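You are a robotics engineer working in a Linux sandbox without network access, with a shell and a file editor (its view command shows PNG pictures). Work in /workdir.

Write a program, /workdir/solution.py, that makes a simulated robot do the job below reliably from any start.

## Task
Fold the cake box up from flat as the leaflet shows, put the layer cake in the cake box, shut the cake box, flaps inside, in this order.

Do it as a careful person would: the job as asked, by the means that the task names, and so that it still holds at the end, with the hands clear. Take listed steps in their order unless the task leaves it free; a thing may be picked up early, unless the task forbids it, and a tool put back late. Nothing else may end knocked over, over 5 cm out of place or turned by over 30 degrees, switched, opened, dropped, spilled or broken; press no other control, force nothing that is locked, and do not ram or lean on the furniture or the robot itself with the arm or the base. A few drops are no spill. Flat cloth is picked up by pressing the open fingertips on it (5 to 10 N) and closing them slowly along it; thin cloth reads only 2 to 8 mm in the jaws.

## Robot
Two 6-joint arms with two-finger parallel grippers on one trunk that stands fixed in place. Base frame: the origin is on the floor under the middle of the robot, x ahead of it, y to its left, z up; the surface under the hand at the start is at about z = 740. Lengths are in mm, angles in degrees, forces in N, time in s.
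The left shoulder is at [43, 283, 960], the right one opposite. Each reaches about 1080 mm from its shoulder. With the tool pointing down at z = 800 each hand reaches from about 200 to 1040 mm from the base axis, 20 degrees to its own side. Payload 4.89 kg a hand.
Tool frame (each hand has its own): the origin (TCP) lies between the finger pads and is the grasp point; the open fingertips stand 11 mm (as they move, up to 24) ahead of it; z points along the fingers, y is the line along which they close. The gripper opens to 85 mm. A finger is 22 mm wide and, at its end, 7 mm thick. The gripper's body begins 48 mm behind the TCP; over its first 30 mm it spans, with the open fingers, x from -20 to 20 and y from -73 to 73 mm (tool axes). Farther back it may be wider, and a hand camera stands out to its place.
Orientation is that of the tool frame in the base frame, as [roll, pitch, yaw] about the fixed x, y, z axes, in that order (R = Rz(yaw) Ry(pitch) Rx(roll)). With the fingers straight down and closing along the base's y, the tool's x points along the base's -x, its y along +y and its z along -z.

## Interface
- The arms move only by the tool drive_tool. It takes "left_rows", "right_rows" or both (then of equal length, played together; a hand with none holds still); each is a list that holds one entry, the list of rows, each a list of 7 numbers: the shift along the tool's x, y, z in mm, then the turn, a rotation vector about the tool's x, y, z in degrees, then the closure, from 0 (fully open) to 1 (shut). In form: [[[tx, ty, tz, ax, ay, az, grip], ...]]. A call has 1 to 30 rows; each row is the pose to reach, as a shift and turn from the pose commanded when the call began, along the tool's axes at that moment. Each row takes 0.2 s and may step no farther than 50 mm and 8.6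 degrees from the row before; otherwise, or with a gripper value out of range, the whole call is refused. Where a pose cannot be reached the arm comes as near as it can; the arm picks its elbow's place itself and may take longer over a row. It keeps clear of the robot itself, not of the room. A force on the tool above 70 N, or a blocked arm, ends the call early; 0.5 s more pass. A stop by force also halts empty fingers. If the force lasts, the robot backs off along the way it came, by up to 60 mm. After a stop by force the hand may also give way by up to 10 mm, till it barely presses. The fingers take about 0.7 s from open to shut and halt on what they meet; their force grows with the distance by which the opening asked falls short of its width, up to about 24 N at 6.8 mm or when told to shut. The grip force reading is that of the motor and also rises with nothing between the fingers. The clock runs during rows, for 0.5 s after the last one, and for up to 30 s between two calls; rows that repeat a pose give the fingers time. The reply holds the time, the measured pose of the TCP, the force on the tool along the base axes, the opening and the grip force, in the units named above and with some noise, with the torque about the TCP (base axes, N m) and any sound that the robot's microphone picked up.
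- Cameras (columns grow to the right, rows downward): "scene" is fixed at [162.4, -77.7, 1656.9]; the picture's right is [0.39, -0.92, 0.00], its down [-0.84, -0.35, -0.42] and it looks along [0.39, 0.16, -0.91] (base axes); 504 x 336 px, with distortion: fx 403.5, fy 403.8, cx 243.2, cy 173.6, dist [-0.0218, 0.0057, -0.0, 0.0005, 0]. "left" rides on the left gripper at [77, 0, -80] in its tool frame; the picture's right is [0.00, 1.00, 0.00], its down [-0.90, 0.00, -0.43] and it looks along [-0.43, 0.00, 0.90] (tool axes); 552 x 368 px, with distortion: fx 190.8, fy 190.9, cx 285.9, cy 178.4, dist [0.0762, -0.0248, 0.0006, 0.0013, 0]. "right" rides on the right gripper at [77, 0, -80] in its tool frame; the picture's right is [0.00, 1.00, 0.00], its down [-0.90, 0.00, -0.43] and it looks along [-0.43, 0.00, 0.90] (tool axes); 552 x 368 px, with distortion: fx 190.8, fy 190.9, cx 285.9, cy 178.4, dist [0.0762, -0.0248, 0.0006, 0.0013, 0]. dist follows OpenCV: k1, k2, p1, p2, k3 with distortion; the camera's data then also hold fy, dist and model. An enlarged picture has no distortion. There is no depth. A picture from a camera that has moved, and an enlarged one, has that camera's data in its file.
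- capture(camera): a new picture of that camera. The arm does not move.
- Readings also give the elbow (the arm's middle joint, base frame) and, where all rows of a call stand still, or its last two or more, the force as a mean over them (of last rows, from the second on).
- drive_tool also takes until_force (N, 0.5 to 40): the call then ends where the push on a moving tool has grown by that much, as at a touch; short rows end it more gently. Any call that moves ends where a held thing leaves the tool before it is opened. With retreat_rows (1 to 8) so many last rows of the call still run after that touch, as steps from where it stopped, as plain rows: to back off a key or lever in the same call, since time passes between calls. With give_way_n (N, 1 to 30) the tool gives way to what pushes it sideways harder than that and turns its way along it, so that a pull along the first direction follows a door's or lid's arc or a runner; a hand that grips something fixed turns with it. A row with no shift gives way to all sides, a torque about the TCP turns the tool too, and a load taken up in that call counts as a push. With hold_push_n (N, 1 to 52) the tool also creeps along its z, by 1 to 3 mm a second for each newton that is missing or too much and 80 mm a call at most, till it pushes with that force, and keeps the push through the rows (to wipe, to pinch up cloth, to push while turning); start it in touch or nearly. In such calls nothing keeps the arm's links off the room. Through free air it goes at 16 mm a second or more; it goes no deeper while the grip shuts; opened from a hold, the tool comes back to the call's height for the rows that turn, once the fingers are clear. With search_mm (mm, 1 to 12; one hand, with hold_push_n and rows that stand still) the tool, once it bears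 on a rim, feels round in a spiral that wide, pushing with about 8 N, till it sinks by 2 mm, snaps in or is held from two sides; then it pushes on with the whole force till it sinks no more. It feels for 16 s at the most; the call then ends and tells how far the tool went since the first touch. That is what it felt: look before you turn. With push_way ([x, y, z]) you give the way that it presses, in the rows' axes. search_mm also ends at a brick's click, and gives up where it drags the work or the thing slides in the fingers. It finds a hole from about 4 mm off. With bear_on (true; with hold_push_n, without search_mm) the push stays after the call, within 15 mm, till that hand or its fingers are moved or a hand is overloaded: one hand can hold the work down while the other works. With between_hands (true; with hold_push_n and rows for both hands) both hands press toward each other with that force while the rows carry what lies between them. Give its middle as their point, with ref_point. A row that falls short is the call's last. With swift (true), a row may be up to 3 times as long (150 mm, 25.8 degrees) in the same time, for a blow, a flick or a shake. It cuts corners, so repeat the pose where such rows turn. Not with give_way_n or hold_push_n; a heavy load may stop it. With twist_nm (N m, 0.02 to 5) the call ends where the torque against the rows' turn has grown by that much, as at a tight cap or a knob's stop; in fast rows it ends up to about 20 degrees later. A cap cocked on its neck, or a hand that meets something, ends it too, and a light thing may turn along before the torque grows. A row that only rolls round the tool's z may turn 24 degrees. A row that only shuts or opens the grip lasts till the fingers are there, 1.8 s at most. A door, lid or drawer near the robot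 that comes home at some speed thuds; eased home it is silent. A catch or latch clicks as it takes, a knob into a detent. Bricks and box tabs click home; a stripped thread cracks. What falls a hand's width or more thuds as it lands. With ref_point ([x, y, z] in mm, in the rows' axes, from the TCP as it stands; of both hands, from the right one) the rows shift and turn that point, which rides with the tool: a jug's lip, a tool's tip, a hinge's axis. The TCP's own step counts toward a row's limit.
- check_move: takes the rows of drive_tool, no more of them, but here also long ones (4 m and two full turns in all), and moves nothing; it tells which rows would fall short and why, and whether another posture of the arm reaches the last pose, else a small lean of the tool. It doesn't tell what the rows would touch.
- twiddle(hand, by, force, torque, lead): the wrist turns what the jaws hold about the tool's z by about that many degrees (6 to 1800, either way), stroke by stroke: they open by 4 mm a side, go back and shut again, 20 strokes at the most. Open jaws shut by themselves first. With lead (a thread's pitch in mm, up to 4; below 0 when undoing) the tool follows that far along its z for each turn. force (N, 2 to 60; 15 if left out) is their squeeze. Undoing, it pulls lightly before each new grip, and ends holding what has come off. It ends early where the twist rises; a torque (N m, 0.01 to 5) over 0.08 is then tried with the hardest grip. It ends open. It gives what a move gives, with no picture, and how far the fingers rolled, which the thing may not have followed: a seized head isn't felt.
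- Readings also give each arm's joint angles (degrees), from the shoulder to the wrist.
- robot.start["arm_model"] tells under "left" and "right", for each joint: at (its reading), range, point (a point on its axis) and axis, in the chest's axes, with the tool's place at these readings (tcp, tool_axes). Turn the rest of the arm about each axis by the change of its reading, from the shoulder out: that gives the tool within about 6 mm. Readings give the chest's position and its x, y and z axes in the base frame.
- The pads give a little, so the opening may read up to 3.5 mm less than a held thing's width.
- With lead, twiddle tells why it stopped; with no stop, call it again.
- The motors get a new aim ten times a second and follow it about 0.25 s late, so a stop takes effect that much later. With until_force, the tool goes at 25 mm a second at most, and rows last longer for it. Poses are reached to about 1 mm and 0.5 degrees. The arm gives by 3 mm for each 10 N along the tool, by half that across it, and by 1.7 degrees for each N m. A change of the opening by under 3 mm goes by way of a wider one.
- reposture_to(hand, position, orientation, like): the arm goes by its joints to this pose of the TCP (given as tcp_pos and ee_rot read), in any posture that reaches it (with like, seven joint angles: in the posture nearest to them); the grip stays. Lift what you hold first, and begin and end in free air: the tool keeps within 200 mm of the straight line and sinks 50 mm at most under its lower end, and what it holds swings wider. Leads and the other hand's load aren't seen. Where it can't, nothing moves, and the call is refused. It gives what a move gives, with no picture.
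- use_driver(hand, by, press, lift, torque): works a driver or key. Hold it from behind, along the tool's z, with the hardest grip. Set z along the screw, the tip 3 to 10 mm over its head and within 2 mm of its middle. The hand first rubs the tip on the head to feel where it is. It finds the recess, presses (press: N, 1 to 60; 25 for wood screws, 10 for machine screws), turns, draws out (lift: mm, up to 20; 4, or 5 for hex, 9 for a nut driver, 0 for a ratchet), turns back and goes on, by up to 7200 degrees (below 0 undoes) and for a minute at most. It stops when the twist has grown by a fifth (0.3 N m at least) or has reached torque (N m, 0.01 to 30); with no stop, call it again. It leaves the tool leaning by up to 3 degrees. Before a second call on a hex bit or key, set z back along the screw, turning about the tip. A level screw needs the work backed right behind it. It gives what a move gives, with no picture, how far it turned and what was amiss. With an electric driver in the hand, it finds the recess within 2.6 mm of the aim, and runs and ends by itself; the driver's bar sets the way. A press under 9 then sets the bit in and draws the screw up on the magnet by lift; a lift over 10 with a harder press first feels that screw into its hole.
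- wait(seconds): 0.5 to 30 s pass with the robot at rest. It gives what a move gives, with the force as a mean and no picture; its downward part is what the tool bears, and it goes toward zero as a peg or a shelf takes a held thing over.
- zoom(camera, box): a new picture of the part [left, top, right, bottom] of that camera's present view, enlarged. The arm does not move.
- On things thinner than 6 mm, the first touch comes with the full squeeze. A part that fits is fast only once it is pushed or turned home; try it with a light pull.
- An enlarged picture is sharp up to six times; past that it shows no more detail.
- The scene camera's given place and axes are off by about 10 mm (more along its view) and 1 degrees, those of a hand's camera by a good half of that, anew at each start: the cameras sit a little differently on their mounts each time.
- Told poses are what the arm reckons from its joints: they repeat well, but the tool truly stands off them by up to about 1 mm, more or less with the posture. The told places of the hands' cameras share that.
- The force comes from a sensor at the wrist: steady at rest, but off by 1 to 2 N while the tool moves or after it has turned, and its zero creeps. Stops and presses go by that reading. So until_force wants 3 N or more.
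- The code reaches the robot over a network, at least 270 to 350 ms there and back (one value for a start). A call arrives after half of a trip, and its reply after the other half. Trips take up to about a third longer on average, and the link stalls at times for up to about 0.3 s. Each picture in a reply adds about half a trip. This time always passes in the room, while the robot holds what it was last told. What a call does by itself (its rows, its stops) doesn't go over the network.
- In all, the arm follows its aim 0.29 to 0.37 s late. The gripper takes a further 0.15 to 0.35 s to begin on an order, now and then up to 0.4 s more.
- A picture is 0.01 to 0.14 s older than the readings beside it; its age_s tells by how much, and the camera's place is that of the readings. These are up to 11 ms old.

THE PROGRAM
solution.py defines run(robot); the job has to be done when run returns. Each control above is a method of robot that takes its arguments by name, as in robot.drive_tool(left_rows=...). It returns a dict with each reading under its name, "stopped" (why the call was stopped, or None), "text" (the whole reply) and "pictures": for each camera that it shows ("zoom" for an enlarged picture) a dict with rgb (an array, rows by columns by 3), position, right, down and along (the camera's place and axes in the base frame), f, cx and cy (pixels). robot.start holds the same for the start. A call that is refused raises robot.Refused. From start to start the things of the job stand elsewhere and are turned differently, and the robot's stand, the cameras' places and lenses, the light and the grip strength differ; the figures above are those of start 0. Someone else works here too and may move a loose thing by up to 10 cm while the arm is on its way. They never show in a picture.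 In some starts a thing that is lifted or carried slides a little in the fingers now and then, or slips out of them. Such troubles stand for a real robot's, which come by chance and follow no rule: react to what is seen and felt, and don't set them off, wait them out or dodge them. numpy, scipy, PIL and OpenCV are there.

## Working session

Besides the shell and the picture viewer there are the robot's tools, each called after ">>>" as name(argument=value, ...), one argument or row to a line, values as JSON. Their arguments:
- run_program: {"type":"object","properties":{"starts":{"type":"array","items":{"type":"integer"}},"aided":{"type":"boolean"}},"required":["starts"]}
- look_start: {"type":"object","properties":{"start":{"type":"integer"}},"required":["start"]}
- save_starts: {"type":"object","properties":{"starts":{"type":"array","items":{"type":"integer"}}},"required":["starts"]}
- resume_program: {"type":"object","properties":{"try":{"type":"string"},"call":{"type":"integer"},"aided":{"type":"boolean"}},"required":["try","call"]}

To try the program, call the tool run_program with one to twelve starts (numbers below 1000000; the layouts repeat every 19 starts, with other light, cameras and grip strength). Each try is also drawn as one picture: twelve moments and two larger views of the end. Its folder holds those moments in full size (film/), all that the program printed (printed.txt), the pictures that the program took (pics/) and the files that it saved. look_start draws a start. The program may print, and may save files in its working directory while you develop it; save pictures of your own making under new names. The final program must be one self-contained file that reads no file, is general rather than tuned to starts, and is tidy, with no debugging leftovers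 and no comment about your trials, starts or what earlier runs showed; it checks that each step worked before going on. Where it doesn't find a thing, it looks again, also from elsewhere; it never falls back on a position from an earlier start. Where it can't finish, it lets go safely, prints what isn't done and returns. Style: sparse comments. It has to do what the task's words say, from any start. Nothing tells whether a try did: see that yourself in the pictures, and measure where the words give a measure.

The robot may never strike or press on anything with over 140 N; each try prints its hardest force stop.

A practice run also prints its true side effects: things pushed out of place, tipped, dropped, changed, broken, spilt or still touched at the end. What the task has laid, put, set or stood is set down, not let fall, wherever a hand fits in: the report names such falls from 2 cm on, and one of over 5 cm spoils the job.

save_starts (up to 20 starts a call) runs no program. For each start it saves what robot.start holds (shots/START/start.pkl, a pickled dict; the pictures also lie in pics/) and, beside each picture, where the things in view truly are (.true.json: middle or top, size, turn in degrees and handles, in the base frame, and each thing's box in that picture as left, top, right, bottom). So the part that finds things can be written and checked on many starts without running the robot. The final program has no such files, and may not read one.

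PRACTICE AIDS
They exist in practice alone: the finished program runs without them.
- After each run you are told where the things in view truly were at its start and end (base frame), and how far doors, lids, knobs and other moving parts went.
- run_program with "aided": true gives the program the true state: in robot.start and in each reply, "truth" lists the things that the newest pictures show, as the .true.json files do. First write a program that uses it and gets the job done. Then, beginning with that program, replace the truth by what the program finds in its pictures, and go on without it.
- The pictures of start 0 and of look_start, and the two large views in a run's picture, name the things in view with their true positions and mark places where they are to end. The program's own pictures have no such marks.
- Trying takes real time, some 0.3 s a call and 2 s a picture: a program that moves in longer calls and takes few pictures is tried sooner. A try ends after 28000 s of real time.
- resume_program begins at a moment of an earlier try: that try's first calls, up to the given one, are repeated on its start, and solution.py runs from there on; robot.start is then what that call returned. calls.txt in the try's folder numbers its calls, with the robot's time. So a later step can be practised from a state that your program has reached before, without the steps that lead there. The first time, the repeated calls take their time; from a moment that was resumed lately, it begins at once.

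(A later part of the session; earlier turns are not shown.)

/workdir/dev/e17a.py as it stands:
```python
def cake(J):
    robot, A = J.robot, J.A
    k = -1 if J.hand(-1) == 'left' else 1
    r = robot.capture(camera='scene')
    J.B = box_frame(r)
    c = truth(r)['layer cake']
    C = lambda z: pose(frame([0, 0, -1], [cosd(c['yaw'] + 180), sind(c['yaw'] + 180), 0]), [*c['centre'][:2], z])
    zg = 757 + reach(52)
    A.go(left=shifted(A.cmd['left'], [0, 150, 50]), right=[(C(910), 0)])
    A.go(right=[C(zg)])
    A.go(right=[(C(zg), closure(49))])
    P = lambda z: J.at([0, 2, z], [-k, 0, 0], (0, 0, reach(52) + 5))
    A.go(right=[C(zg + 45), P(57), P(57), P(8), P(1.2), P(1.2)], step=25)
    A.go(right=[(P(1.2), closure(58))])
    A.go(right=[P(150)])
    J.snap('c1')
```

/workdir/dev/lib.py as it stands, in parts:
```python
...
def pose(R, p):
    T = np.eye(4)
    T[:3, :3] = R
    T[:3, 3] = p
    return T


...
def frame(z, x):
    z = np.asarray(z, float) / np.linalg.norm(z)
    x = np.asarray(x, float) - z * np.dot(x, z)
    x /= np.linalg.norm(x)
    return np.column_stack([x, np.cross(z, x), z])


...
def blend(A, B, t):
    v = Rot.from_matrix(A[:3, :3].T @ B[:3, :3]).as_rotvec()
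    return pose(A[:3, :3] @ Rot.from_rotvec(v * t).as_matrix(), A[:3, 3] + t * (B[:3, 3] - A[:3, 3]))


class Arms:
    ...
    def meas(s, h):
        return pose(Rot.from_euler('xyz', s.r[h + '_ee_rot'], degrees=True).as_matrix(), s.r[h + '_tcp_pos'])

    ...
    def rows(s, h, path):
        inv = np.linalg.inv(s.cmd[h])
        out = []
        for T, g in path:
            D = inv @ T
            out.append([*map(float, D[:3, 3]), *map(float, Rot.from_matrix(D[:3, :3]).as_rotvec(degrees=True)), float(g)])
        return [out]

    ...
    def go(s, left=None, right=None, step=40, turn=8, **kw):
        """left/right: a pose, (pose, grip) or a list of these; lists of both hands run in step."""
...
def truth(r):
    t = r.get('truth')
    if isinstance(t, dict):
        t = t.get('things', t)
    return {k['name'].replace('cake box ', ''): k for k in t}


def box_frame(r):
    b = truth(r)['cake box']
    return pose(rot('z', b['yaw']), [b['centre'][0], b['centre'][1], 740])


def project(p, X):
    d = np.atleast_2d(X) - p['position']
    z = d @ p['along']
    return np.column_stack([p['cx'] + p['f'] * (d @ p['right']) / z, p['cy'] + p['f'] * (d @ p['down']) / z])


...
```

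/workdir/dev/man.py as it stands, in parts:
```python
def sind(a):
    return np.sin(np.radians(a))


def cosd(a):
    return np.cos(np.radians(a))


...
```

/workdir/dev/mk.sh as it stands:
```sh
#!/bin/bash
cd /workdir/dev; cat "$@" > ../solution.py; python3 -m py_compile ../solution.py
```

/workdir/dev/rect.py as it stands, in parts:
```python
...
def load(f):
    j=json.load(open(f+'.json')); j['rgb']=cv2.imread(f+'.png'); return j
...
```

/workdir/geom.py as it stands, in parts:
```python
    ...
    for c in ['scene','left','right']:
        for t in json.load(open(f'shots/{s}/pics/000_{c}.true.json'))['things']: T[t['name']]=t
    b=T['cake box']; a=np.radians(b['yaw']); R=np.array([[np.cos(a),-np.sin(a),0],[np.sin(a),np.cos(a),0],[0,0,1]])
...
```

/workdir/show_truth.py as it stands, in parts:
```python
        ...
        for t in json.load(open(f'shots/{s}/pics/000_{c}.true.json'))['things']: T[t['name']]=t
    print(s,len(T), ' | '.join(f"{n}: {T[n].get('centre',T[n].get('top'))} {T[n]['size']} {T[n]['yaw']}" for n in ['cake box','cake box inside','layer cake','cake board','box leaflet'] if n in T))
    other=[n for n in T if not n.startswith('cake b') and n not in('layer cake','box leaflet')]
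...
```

View /workdir/pics/m.png

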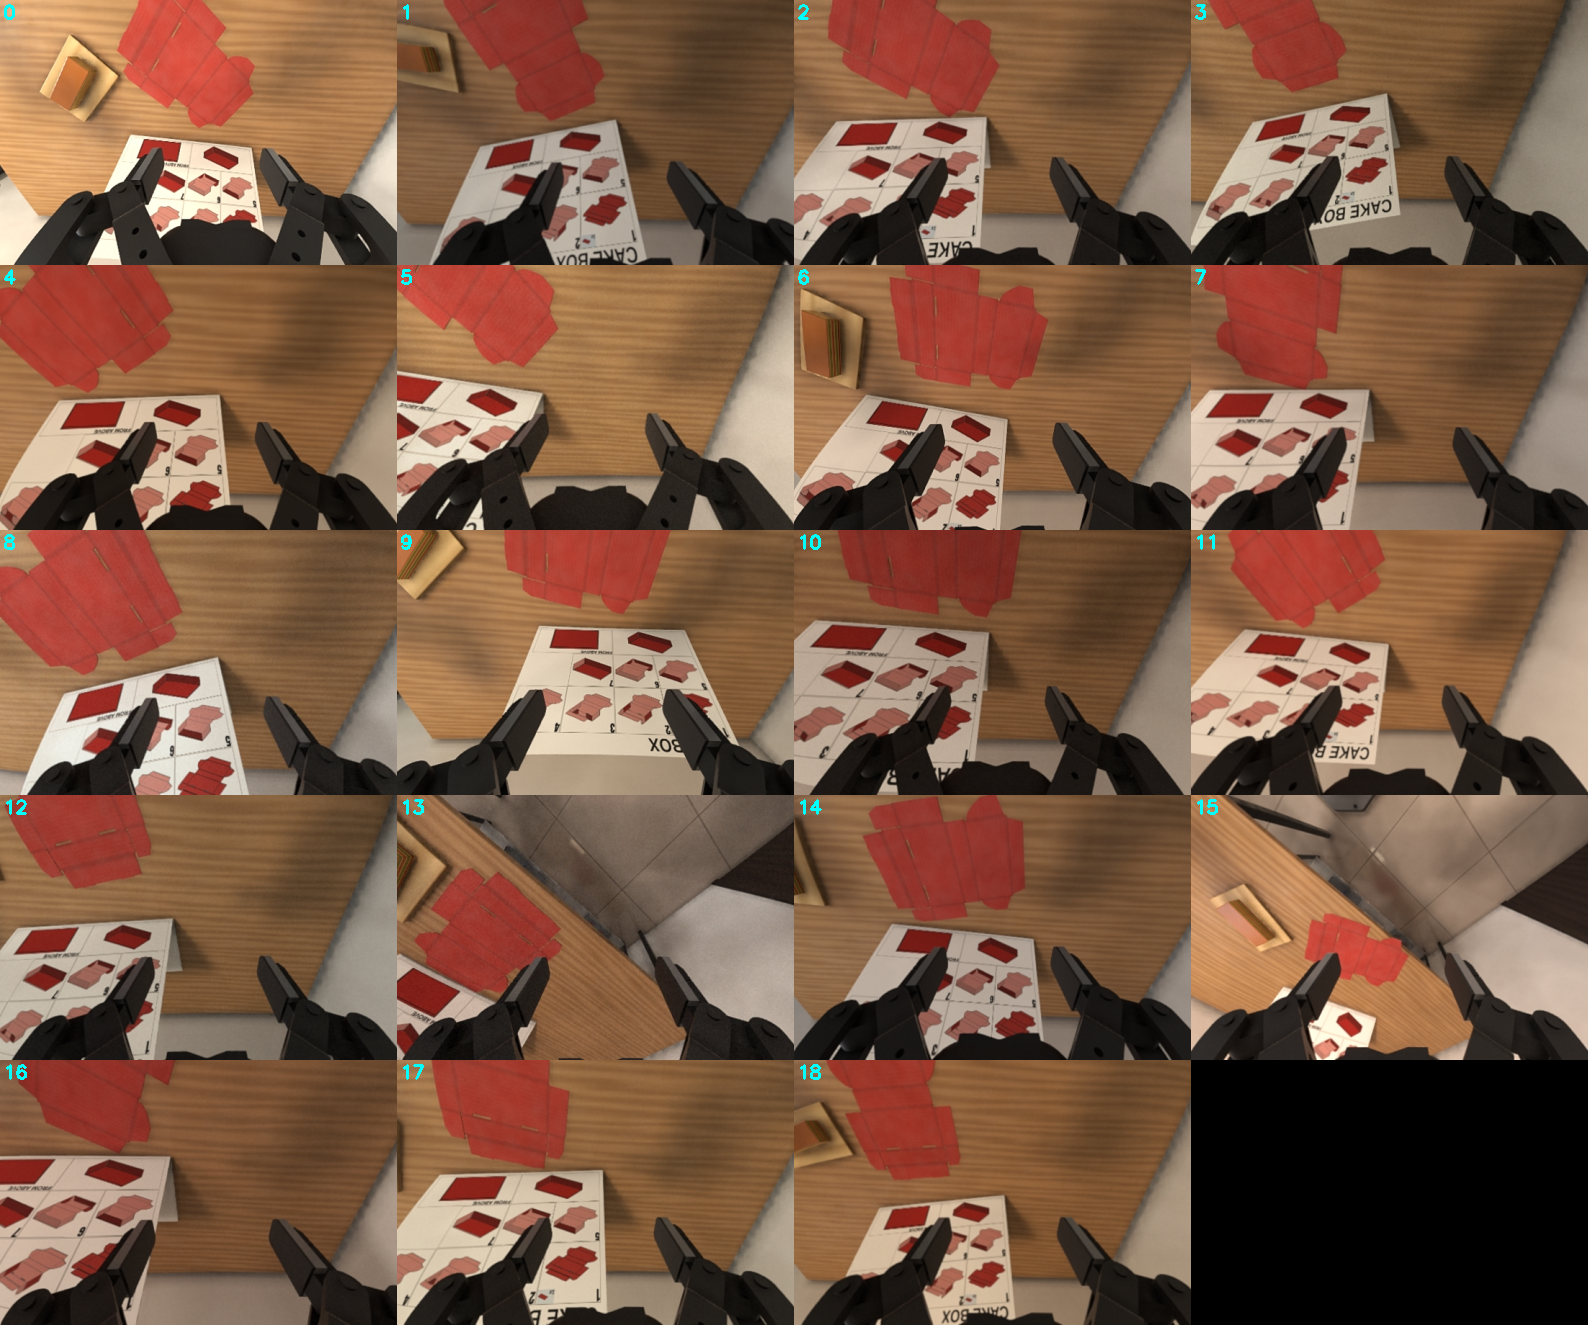

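```bash
cd /workdir; cat dev/rect.py | head -40; python3 - <<'E'
import pickle, numpy as np
np.set_printoptions(precision=2,suppress=True)
from scipy.spatial.transform import Rotation as Rot
for s in range(19):
    r=pickle.load(open(f'shots/{s}/start.pkl','rb'))
    if s==0: print({k:(type(v).__name__) for k,v in r.items()}); print({k:(v if k!='rgb' else v.shape) for k,v in r['pictures']['left'].items()})
    p=r['pictures']['left']
    R=Rot.from_euler('xyz',r['left_ee_rot'],degrees=True).as_matrix()
    print(s, 'L',r['left_tcp_pos'],r['left_ee_rot'],'R',r['right_tcp_pos'],r['right_ee_rot'],'cam',R.T@(np.array(p['position'])-r['left_tcp_pos']),R.T@p['along'],round(p['f']),p['rgb'].shape[:2],'chest',r['chest position'])
E
```

```text
import json,cv2,numpy as np,sys
from scipy.spatial.transform import Rotation as Rot
def load(f):
    j=json.load(open(f+'.json')); j['rgb']=cv2.imread(f+'.png'); return j
def rect(p,c,yaw,x0,x1,y0,y1,s,z=741.5):
    xs=np.arange(x0,x1,1/s); ys=np.arange(y1,y0,-1/s)
    X,Y=np.meshgrid(xs,ys); a=np.radians(yaw)
    P=np.stack([c[0]+X*np.cos(a)-Y*np.sin(a),c[1]+X*np.sin(a)+Y*np.cos(a),X*0+z],-1)-p['position']
    d=P@p['along']
    return cv2.remap(p['rgb'],(p['cx']+p['f']*(P@p['right'])/d).astype('f4'),(p['cy']+p['f']*(P@p['down'])/d).astype('f4'),cv2.INTER_CUBIC)
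{'stopped': 'NoneType', 'text': 'str', 'time_s': 'float', 'left_tcp_pos': 'list', 'left_ee_rot': 'list', 'left_force': 'list', 'left_ft_torque': 'list', 'left_grip_width': 'float', 'left_gripper_force': 'float', 'left_joint angles': 'list', 'left_elbow': 'list', 'right_tcp_pos': 'list', 'right_ee_rot': 'list', 'right_force': 'list', 'right_ft_torque': 'list', 'right_grip_width': 'float', 'right_gripper_force': 'float', 'right_joint angles': 'list', 'right_elbow': 'list', 'chest position': 'list', 'chest axes': 'list', 'pictures': 'dict', 'arm_model': 'dict'}
{'position': array([ 434.3,  229.9, 1152.3]), 'right': array([-0.,  1., -0.]), 'down': array([0.9 , 0.  , 0.43]), 'along': array([ 0.43, -0.  , -0.9 ]), 'f': 190.8, 'cx': 285.9, 'cy': 178.4, 'fy': 190.9, 'dist': array([ 0.08, -0.02,  0.  ,  0.  ,  0.  ]), 'model': 'radial', 'age_s': 0.053, 'rgb': (368, 552, 3)}
0 L [511.2, 230.3, 1072.2] [180.0, 0.0, -180.0] R [629.0, -192.6, 989.1] [-180.0, 0.0, 180.0] cam [ 76.9  -0.4 -80.1] [-0.43 -0.    0.9 ] 191 (368, 552) chest [0.0, 0.1, 959.9]
1 L [515.4, 422.7, 1041.9] [-180.0, 0.0, 180.0] R [557.9, -57.0, 1072.7] [180.0, 0.0, -180.0] cam [ 77.1   0.6 -79.9] [-0.43  0.    0.9 ] 191 (368, 552) chest [0.0, 0.1, 960.1]
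2 L [583.9, 419.2, 1043.5] [180.0, 0.1, -179.9] R [678.2, -135.4, 990.5] [-180.0, 0.0, -179.9] cam [ 77.36  -0.06 -80.04] [-0.43 -0.    0.9 ] 191 (368, 552) chest [-0.2, 0.0, 960.1]
3 L [631.0, 494.9, 1075.0] [180.0, 0.0, 180.0] R [653.7, -149.7, 1031.0] [-180.0, 0.0, 180.0] cam [ 77.   -0.4 -80. ] [-0.43 -0.    0.9 ] 191 (368, 552) chest [-0.2, -0.0, 960.1]
4 L [613.9, 452.5, 994.6] [-179.9, 0.0, 180.0] R [542.0, -142.4, 1003.9] [179.9, 0.0, -180.0] cam [ 77.4   -0.24 -80.  ] [-0.43  0.    0.9 ] 191 (368, 552) chest [-0.0, 0.0, 959.9]
5 L [617.1, 411.8, 1025.5] [-180.0, 0.0, -180.0] R [583.7, -214.3, 1068.1] [-180.0, 0.0, -179.9] cam [ 76.4   0.6 -80. ] [-0.43 -0.    0.9 ] 191 (368, 552) chest [0.1, 0.2, 960.0]
6 L [508.9, 235.4, 1047.6] [180.0, 0.0, 180.0] R [596.3, -165.9, 1030.4] [180.0, 0.0, 180.0] cam [ 77.5   0.  -80.3] [-0.43  0.    0.9 ] 191 (368, 552) chest [0.1, 0.0, 960.0]
7 L [555.7, 448.2, 1023.9] [180.0, -0.1, 180.0] R [558.8, -42.9, 983.2] [-180.0, 0.0, -180.0] cam [ 77.34   0.6  -80.07] [-0.43 -0.    0.9 ] 191 (368, 552) chest [-0.1, -0.1, 960.1]
8 L [508.8, 424.9, 978.8] [-180.0, 0.0, 180.0] R [543.6, -135.5, 1064.4] [-180.0, 0.1, -179.9] cam [ 77.    0.6 -80.1] [-0.43  0.    0.9 ] 191 (368, 552) chest [0.1, -0.1, 960.0]
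9 L [536.7, 163.7, 1081.0] [-179.9, 0.0, -179.9] R [660.9, -303.1, 1052.4] [-180.0, 0.0, -179.9] cam [ 76.7   -0.61 -80.2 ] [-0.43 -0.    0.9 ] 191 (368, 552) chest [-0.1, -0.1, 959.9]
10 L [699.5, 382.1, 1013.5] [-179.9, 0.1, 180.0] R [564.4, -198.1, 994.3] [180.0, 0.0, -180.0] cam [ 77.46   0.46 -80.04] [-0.43  0.    0.9 ] 191 (368, 552) chest [0.0, 0.0, 959.9]
11 L [573.3, 433.8, 1081.2] [179.9, -0.1, -179.9] R [548.6, -113.2, 1058.2] [180.0, 0.0, -180.0] cam [ 76.64   0.07 -80.27] [-0.43 -0.    0.9 ] 191 (368, 552) chest [-0.1, -0.2, 959.9]
12 L [552.9, 407.6, 1021.1] [-179.9, 0.0, -180.0] R [653.2, -282.8, 1021.1] [180.0, 0.0, 180.0] cam [ 76.6   -0.54 -80.  ] [-0.43  0.    0.9 ] 191 (368, 552) chest [-0.1, -0.0, 959.8]
13 L [676.8, 337.8, 973.9] [180.0, 0.0, -180.0] R [569.2, -181.2, 1035.9] [180.0, -0.1, -179.9] cam [ 77.5   0.2 -80. ] [-0.43 -0.    0.9 ] 191 (368, 552) chest [-0.1, -0.1, 960.0]
14 L [537.8, 329.7, 1035.6] [180.0, 0.0, -180.0] R [537.3, -159.9, 1046.9] [180.0, 0.0, -180.0] cam [ 77.    0.4 -80.2] [-0.43  0.    0.9 ] 191 (368, 552) chest [-0.1, -0.0, 959.9]
15 L [561.3, 308.4, 1082.1] [-180.0, 0.0, 179.9] R [563.2, -198.6, 992.1] [-180.0, 0.1, -180.0] cam [ 76.8   -0.23 -80.  ] [-0.43  0.    0.9 ] 191 (368, 552) chest [-0.0, -0.2, 960.0]
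16 L [661.7, 409.0, 1004.3] [180.0, 0.0, -180.0] R [554.3, -88.3, 1048.0] [-180.0, 0.0, 179.9] cam [ 77.7  -0.2 -80.2] [-0.43 -0.    0.9 ] 191 (368, 552) chest [-0.1, -0.0, 959.9]
17 L [586.2, 351.9, 1022.0] [-180.0, 0.0, 180.0] R [516.8, -217.4, 1030.1] [180.0, 0.0, 180.0] cam [ 77.2  -0.4 -80.1] [-0.43 -0.    0.9 ] 191 (368, 552) chest [0.1, -0.1, 960.0]
18 L [569.9, 415.7, 1075.3] [-180.0, -0.1, -180.0] R [541.0, -147.0, 1022.2] [-180.0, 0.0, -180.0] cam [ 77.74  -0.1  -79.96] [-0.43 -0.    0.9 ] 191 (368, 552) chest [-0.1, -0.0, 960.2]
```

```bash
cd /workdir; cat > dev/ortho.py <<'E'
import pickle, json, cv2, numpy as np, sys
def proj(p,P):
    d=P-p['position']; z=d@p['along']; z=np.where(z>1,z,np.nan)
    x,y=d@p['right']/z,d@p['down']/z
    k=p.get('dist',np.zeros(5)); r2=x*x+y*y
    g=np.where(r2<3.2,1+k[0]*r2+k[1]*r2*r2,np.nan)
    return np.nan_to_num(p['cx']+p['f']*x*g,nan=-9).astype('f4'),np.nan_to_num(p['cy']+p['f']*y*g,nan=-9).astype('f4')
S=3.2
xs=np.arange(1150,100,-S); ys=np.arange(700,-520,-S)
Y,X=np.meshgrid(ys,xs); P=np.stack([X,Y,X*0+740],-1)
half=[(0,-137.5),(85.5,-137.5),(91.5,-91.7),(93,-103),(121.5,-103),(133,-83),(133,49.5),(91.3,49.5),(91.3,91.6),(107,108),(122.3,135.5),(122.3,164.5),(82.3,183.6),(70.5,217.6)]
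out=np.array(half+[(-x,y) for x,y in half[::-1]])
px=lambda q:np.int32(np.c_[(700-q[:,1])/S,(1150-q[:,0])/S])
def place(t,pts):
    a=np.radians(t['yaw']); return pts@np.array([[np.cos(a),np.sin(a)],[-np.sin(a),np.cos(a)]])+t['centre'][:2]
ims=[]
for s in range(19):
    r=pickle.load(open(f'shots/{s}/start.pkl','rb'))
    im=np.zeros(X.shape+(3,),'u1')
    for c in ('right','left','scene'):
        p=r['pictures'][c]; m=cv2.remap(p['rgb'][:,:,::-1],*proj(p,P),cv2.INTER_LINEAR)
        ok=(m.max(2)>55)|(im.max(2)==0); im[ok]=m[ok]
    T={}
    for c in ('right','left','scene'):
        T.update({t['name']:t for t in json.load(open(f'shots/{s}/pics/000_{c}.true.json'))['things']})
    cv2.polylines(im,[px(place(T['cake box'],out))],True,(0,255,0))
    for n in ('cake board','box leaflet','layer cake'):
        if n in T:
            w,h=np.array(T[n]['size'][:2])/2
            cv2.polylines(im,[px(place(T[n],np.array([(w,h),(-w,h),(-w,-h),(w,-h)])))],True,(255,255,0))
    for x in range(200,1150,200): cv2.line(im,(0,int((1150-x)/S)),(8,int((1150-x)/S)),(255,255,255))
    cv2.line(im,(int(700/S),320),(int(700/S),330),(255,255,255))
    cv2.putText(im,str(s),(13,18),0,.6,(255,255,0),2); ims.append(im)
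    print(s,{n:(T[n]['centre'][:2],T[n]['yaw']) for n in ('cake board','box leaflet') if n in T},[n for n in T if not n.startswith('cake box') and n not in('cake board','box leaflet','layer cake')])
ims.append(ims[0]*0)
cv2.imwrite('pics/m.png',np.vstack([np.hstack(ims[i:i+5]) for i in range(0,20,5)]))
E
python3 dev/ortho.py
```

```text
0 {'cake board': ([497.0, -134.0], -46.0), 'box leaflet': ([782.0, 163.0], -97.0)} []
1 {'cake board': ([419.0, -29.0], 77.0), 'box leaflet': ([719.0, 265.0], -78.0)} []
2 {'cake board': ([469.0, -185.0], -116.0), 'box leaflet': ([752.0, 175.0], -88.0)} []
3 {'cake board': ([479.0, -180.0], 55.0), 'box leaflet': ([778.0, 289.0], -77.0)} []
4 {'cake board': ([541.0, -186.0], 49.0), 'box leaflet': ([802.0, 284.0], -88.0)} []
5 {'cake board': ([423.0, -150.0], -49.0), 'box leaflet': ([774.0, 17.0], -100.0)} []
6 {'cake board': ([477.0, -171.0], -28.0), 'box leaflet': ([754.0, 38.0], -103.0)} []
7 {'cake board': ([422.0, -131.0], 172.0), 'box leaflet': ([730.0, 160.0], -90.0)} []
8 {'cake board': ([516.0, -201.0], -54.0), 'box leaflet': ([712.0, 268.0], -76.0)} []
9 {'cake board': ([384.0, -264.0], -58.0), 'box leaflet': ([659.0, 187.0], -92.0)} []
10 {'cake board': ([505.0, -196.0], -25.0), 'box leaflet': ([793.0, 139.0], -94.0)} []
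11 {'cake board': ([470.0, -252.0], -151.0), 'box leaflet': ([716.0, 193.0], -96.0)} []
12 {'cake board': ([456.0, -172.0], -91.0), 'box leaflet': ([732.0, 113.0], -87.0)} []
13 {'cake board': ([625.0, -81.0], -53.0)} []
14 {'cake board': ([481.0, -179.0], -7.0), 'box leaflet': ([765.0, 216.0], -98.0)} []
15 {'cake board': ([673.0, -141.0], -160.0)} []
16 {'cake board': ([579.0, -224.0], 83.0), 'box leaflet': ([759.0, 113.0], -90.0)} []
17 {'cake board': ([568.0, -209.0], 151.0), 'box leaflet': ([726.0, 146.0], -88.0)} []
18 {'cake board': ([536.0, -103.0], 101.0), 'box leaflet': ([830.0, 229.0], -84.0)} []
```

View /workdir/pics/m.png

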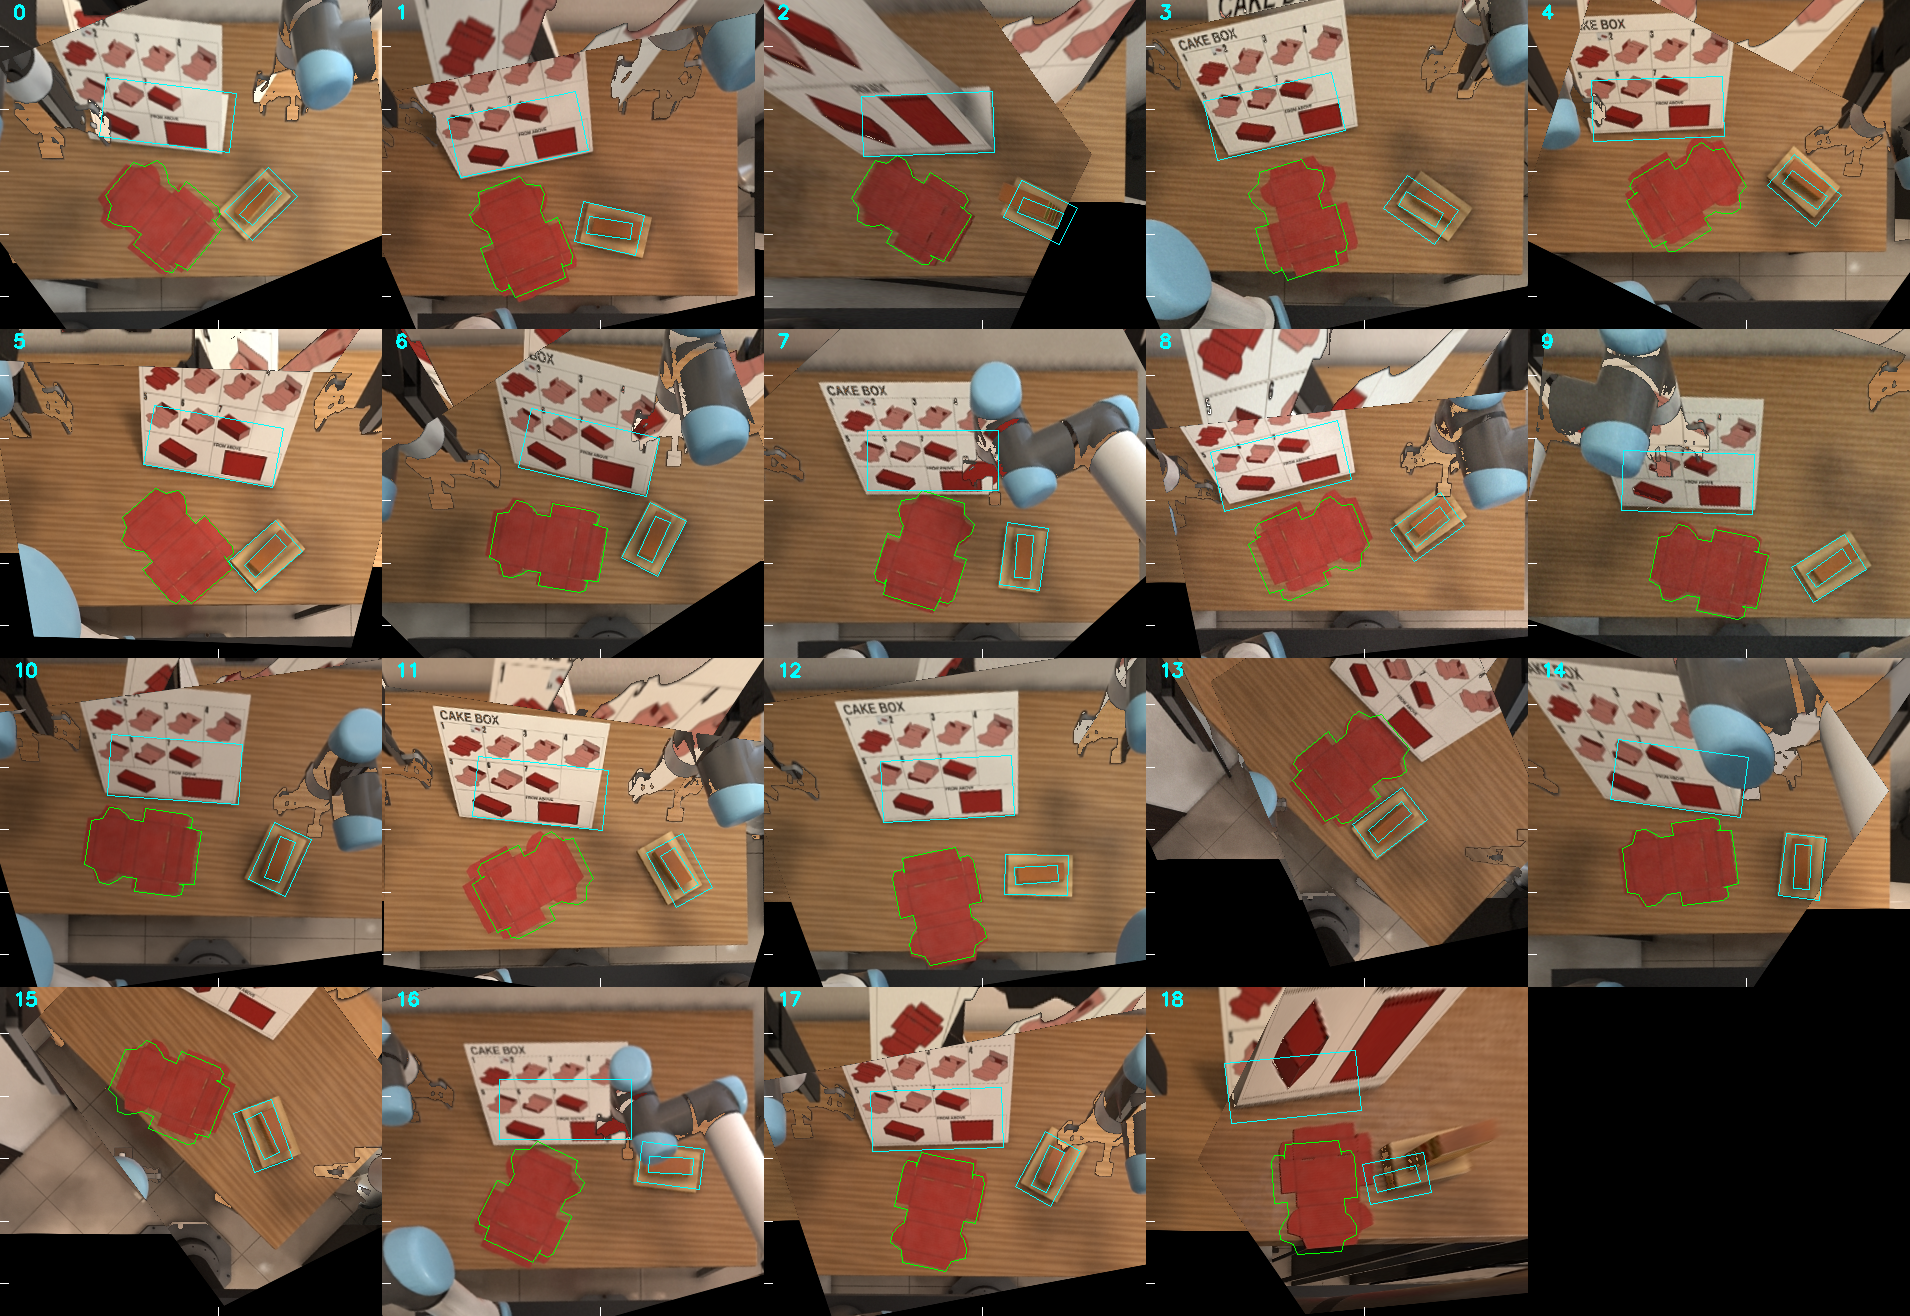

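```bash
cd /workdir; grep -h "catch" runs/028_start18/printed.txt runs/038_start18/printed.txt | head; python3 - <<'E'
import cv2, numpy as np, json
ims=[]
for s in range(19):
  for c in ('right','left'):
    im=cv2.imread(f'shots/{s}/pics/000_{c}.png')
    T={t['name']:t for t in json.load(open(f'shots/{s}/pics/000_{c}.true.json'))['things']}
    if 'layer cake' not in T: continue
    b=T['layer cake']['box']; cx,cy=(b[0]+b[2])//2,(b[1]+b[3])//2
    if cy<15 or cx<25: continue
    im=cv2.copyMakeBorder(im,100,100,100,100,0)[cy+100-55:cy+100+55,cx+100-75:cx+100+75]
    im=cv2.resize(im,None,fx=2,fy=2,interpolation=cv2.INTER_CUBIC)
    cv2.putText(im,f'{s}{c[0]}',(3,18),0,.6,(255,255,0),2)
    ims.append(im)
while len(ims)%5: ims.append(ims[0]*0)
cv2.imwrite('pics/m.png',np.vstack([np.hstack(ims[i:i+5]) for i in range(0,len(ims),5)]))
E
```

```text
   catch z -0.5 d 31.4 at [33.7 -0.1] push 9.8 fz 4.9
   catch z -0.1 d 32.6 at [35.8 0.3] push 11.7 fz 1.6
   catch z -6.3 d 30.6 at [33.0 -6.0] push 6.9 fz 0.9
   catch z -1.3 d 126.6 at [128.1 -0.1] push 2.3 fz 3.9
   catch z 0.1 d 132.6 at [134.6 0.1] push 6.2 fz 2.9Traceback (most recent call last):
  File "<stdin>", line 8, in <module>
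KeyError: 'box'
```

View /workdir/pics/m.png

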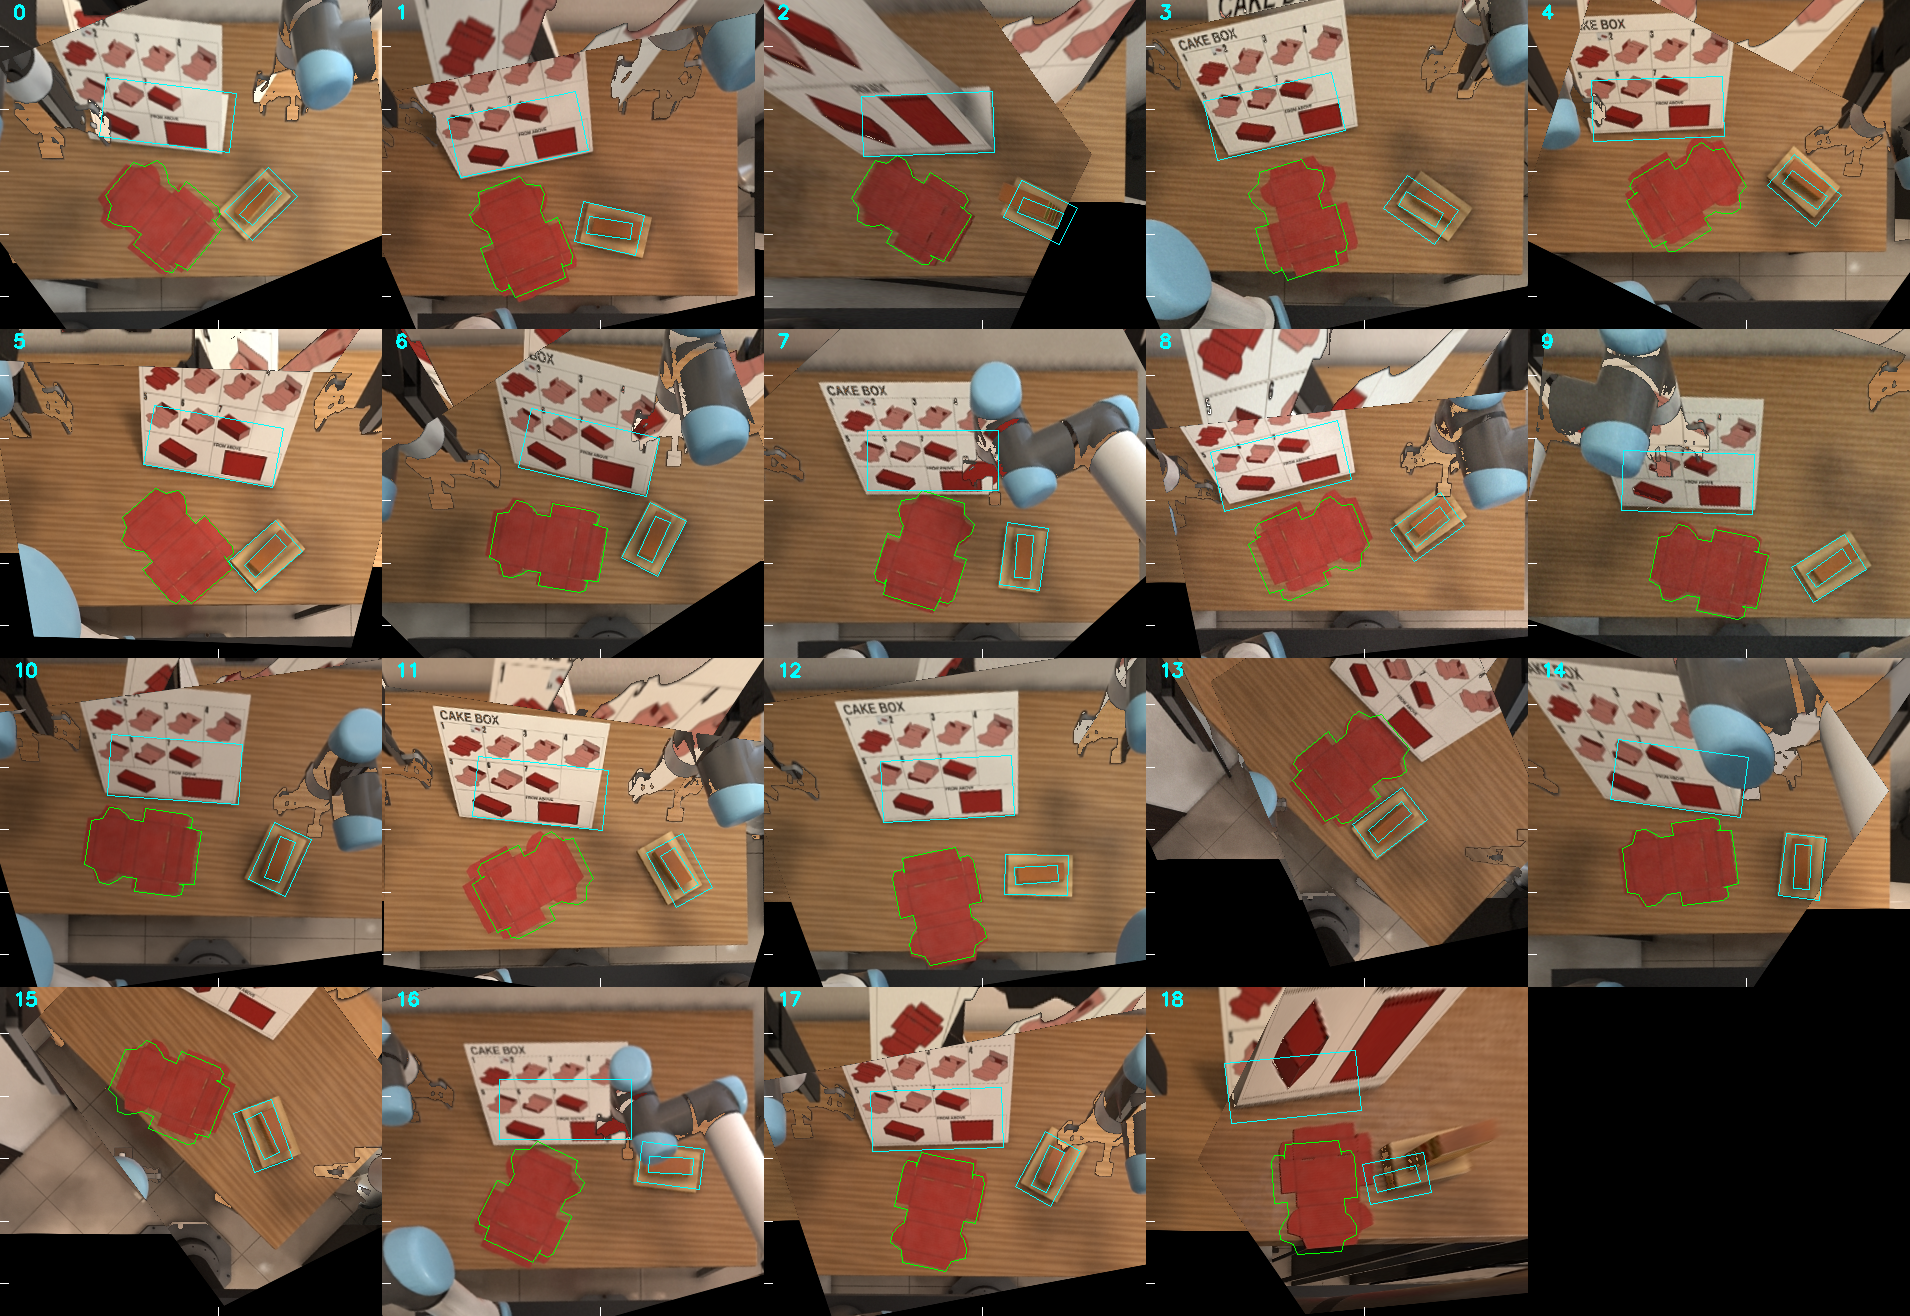

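```bash
cd /workdir; cat > dev/s1.py <<'E'
import pickle
SH = {'left': np.array([60., 420]), 'right': np.array([60., -420])}
def down(p, heading):
    return pose(frame([0, 0, -1], [cosd(heading), sind(heading), 0]), p)
def within(h, p, far=760, near=330):
    d = p - SH[h]; n = np.linalg.norm(d)
    return SH[h] + d * np.clip(n, near, far) / n
def run(robot):
    A = Arms(robot); B = box_frame(robot.start)
    mid = (B @ [0, 39, 0, 1])[:2]
    out = {'start': robot.start, 'views': []}
    def shot(h, name):
        r = robot.capture(camera=h); p = r['pictures'][h]
        P = (B @ np.array([[x, y, 0, 1] for x in (-150, 150) for y in (-155, 235)]).T).T[:, :3]
        q = project(p, P); lo, hi = q.min(0), q.max(0)
        c = (lo + hi) / 2; w = max((hi - lo)[0], (hi - lo)[1] * 1.5) / 2
        box = [int(max(c[0] - w, 0)), int(max(c[1] - w / 1.5, 0)), int(min(c[0] + w, 552)), int(min(c[1] + w / 1.5, 368))]
        z = robot.zoom(camera=h, box=box)
        out['views'].append(dict(hand=h, name=name, pic=p, zoom=z['pictures']['zoom'], T=A.meas(h), truth=r.get('truth'), keys=list(r)))
    a = within('left', mid + [-10, 130]); b = within('left', mid + [-10, -110]); c = within('left', mid)
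    rr = within('right', mid + [-30, -330])
    A.go(left=down([*a, 1055], 180), right=down([*rr, 1055], 205))
    shot('left', 'A'); shot('right', 'R')
    A.go(left=down([*b, 1055], 180), right=down([rr[0] - 60, min(rr[1] - 120, -280), 1055], 190))
    shot('left', 'B')
    A.go(left=down([*c, 1050], 80))
    shot('left', 'C')
    print(A.r['time_s'], A.r['left_joint angles'], A.r['right_joint angles'])
    pickle.dump(out, open('data.pkl', 'wb'))
    if abs(B[0, 3] - 437) < 1 and abs(B[1, 3] - 150) < 2:
        for L, R in ((down([500, 100, 800], 90), down([500, 60, 800], 270)), (down([500, 200, 800], 90), down([500, 0, 800], 270)), (down([1100, 200, 800], 90), down([500, 0, 800], 270)), (down([500, 200, 800], -20), down([500, -100, 800], 270))):
            r = robot.check_move(left_rows=A.rows('left', [(blend(A.cmd['left'], L, .5), 1), (L, 1)]), right_rows=A.rows('right', [(blend(A.cmd['right'], R, .5), 1), (R, 1)]))
            print({k: v for k, v in r.items()})
        print(robot.start['arm_model'])
E
sh dev/mk.sh lib.py man.py s1.py
```

```text
(no output)
```

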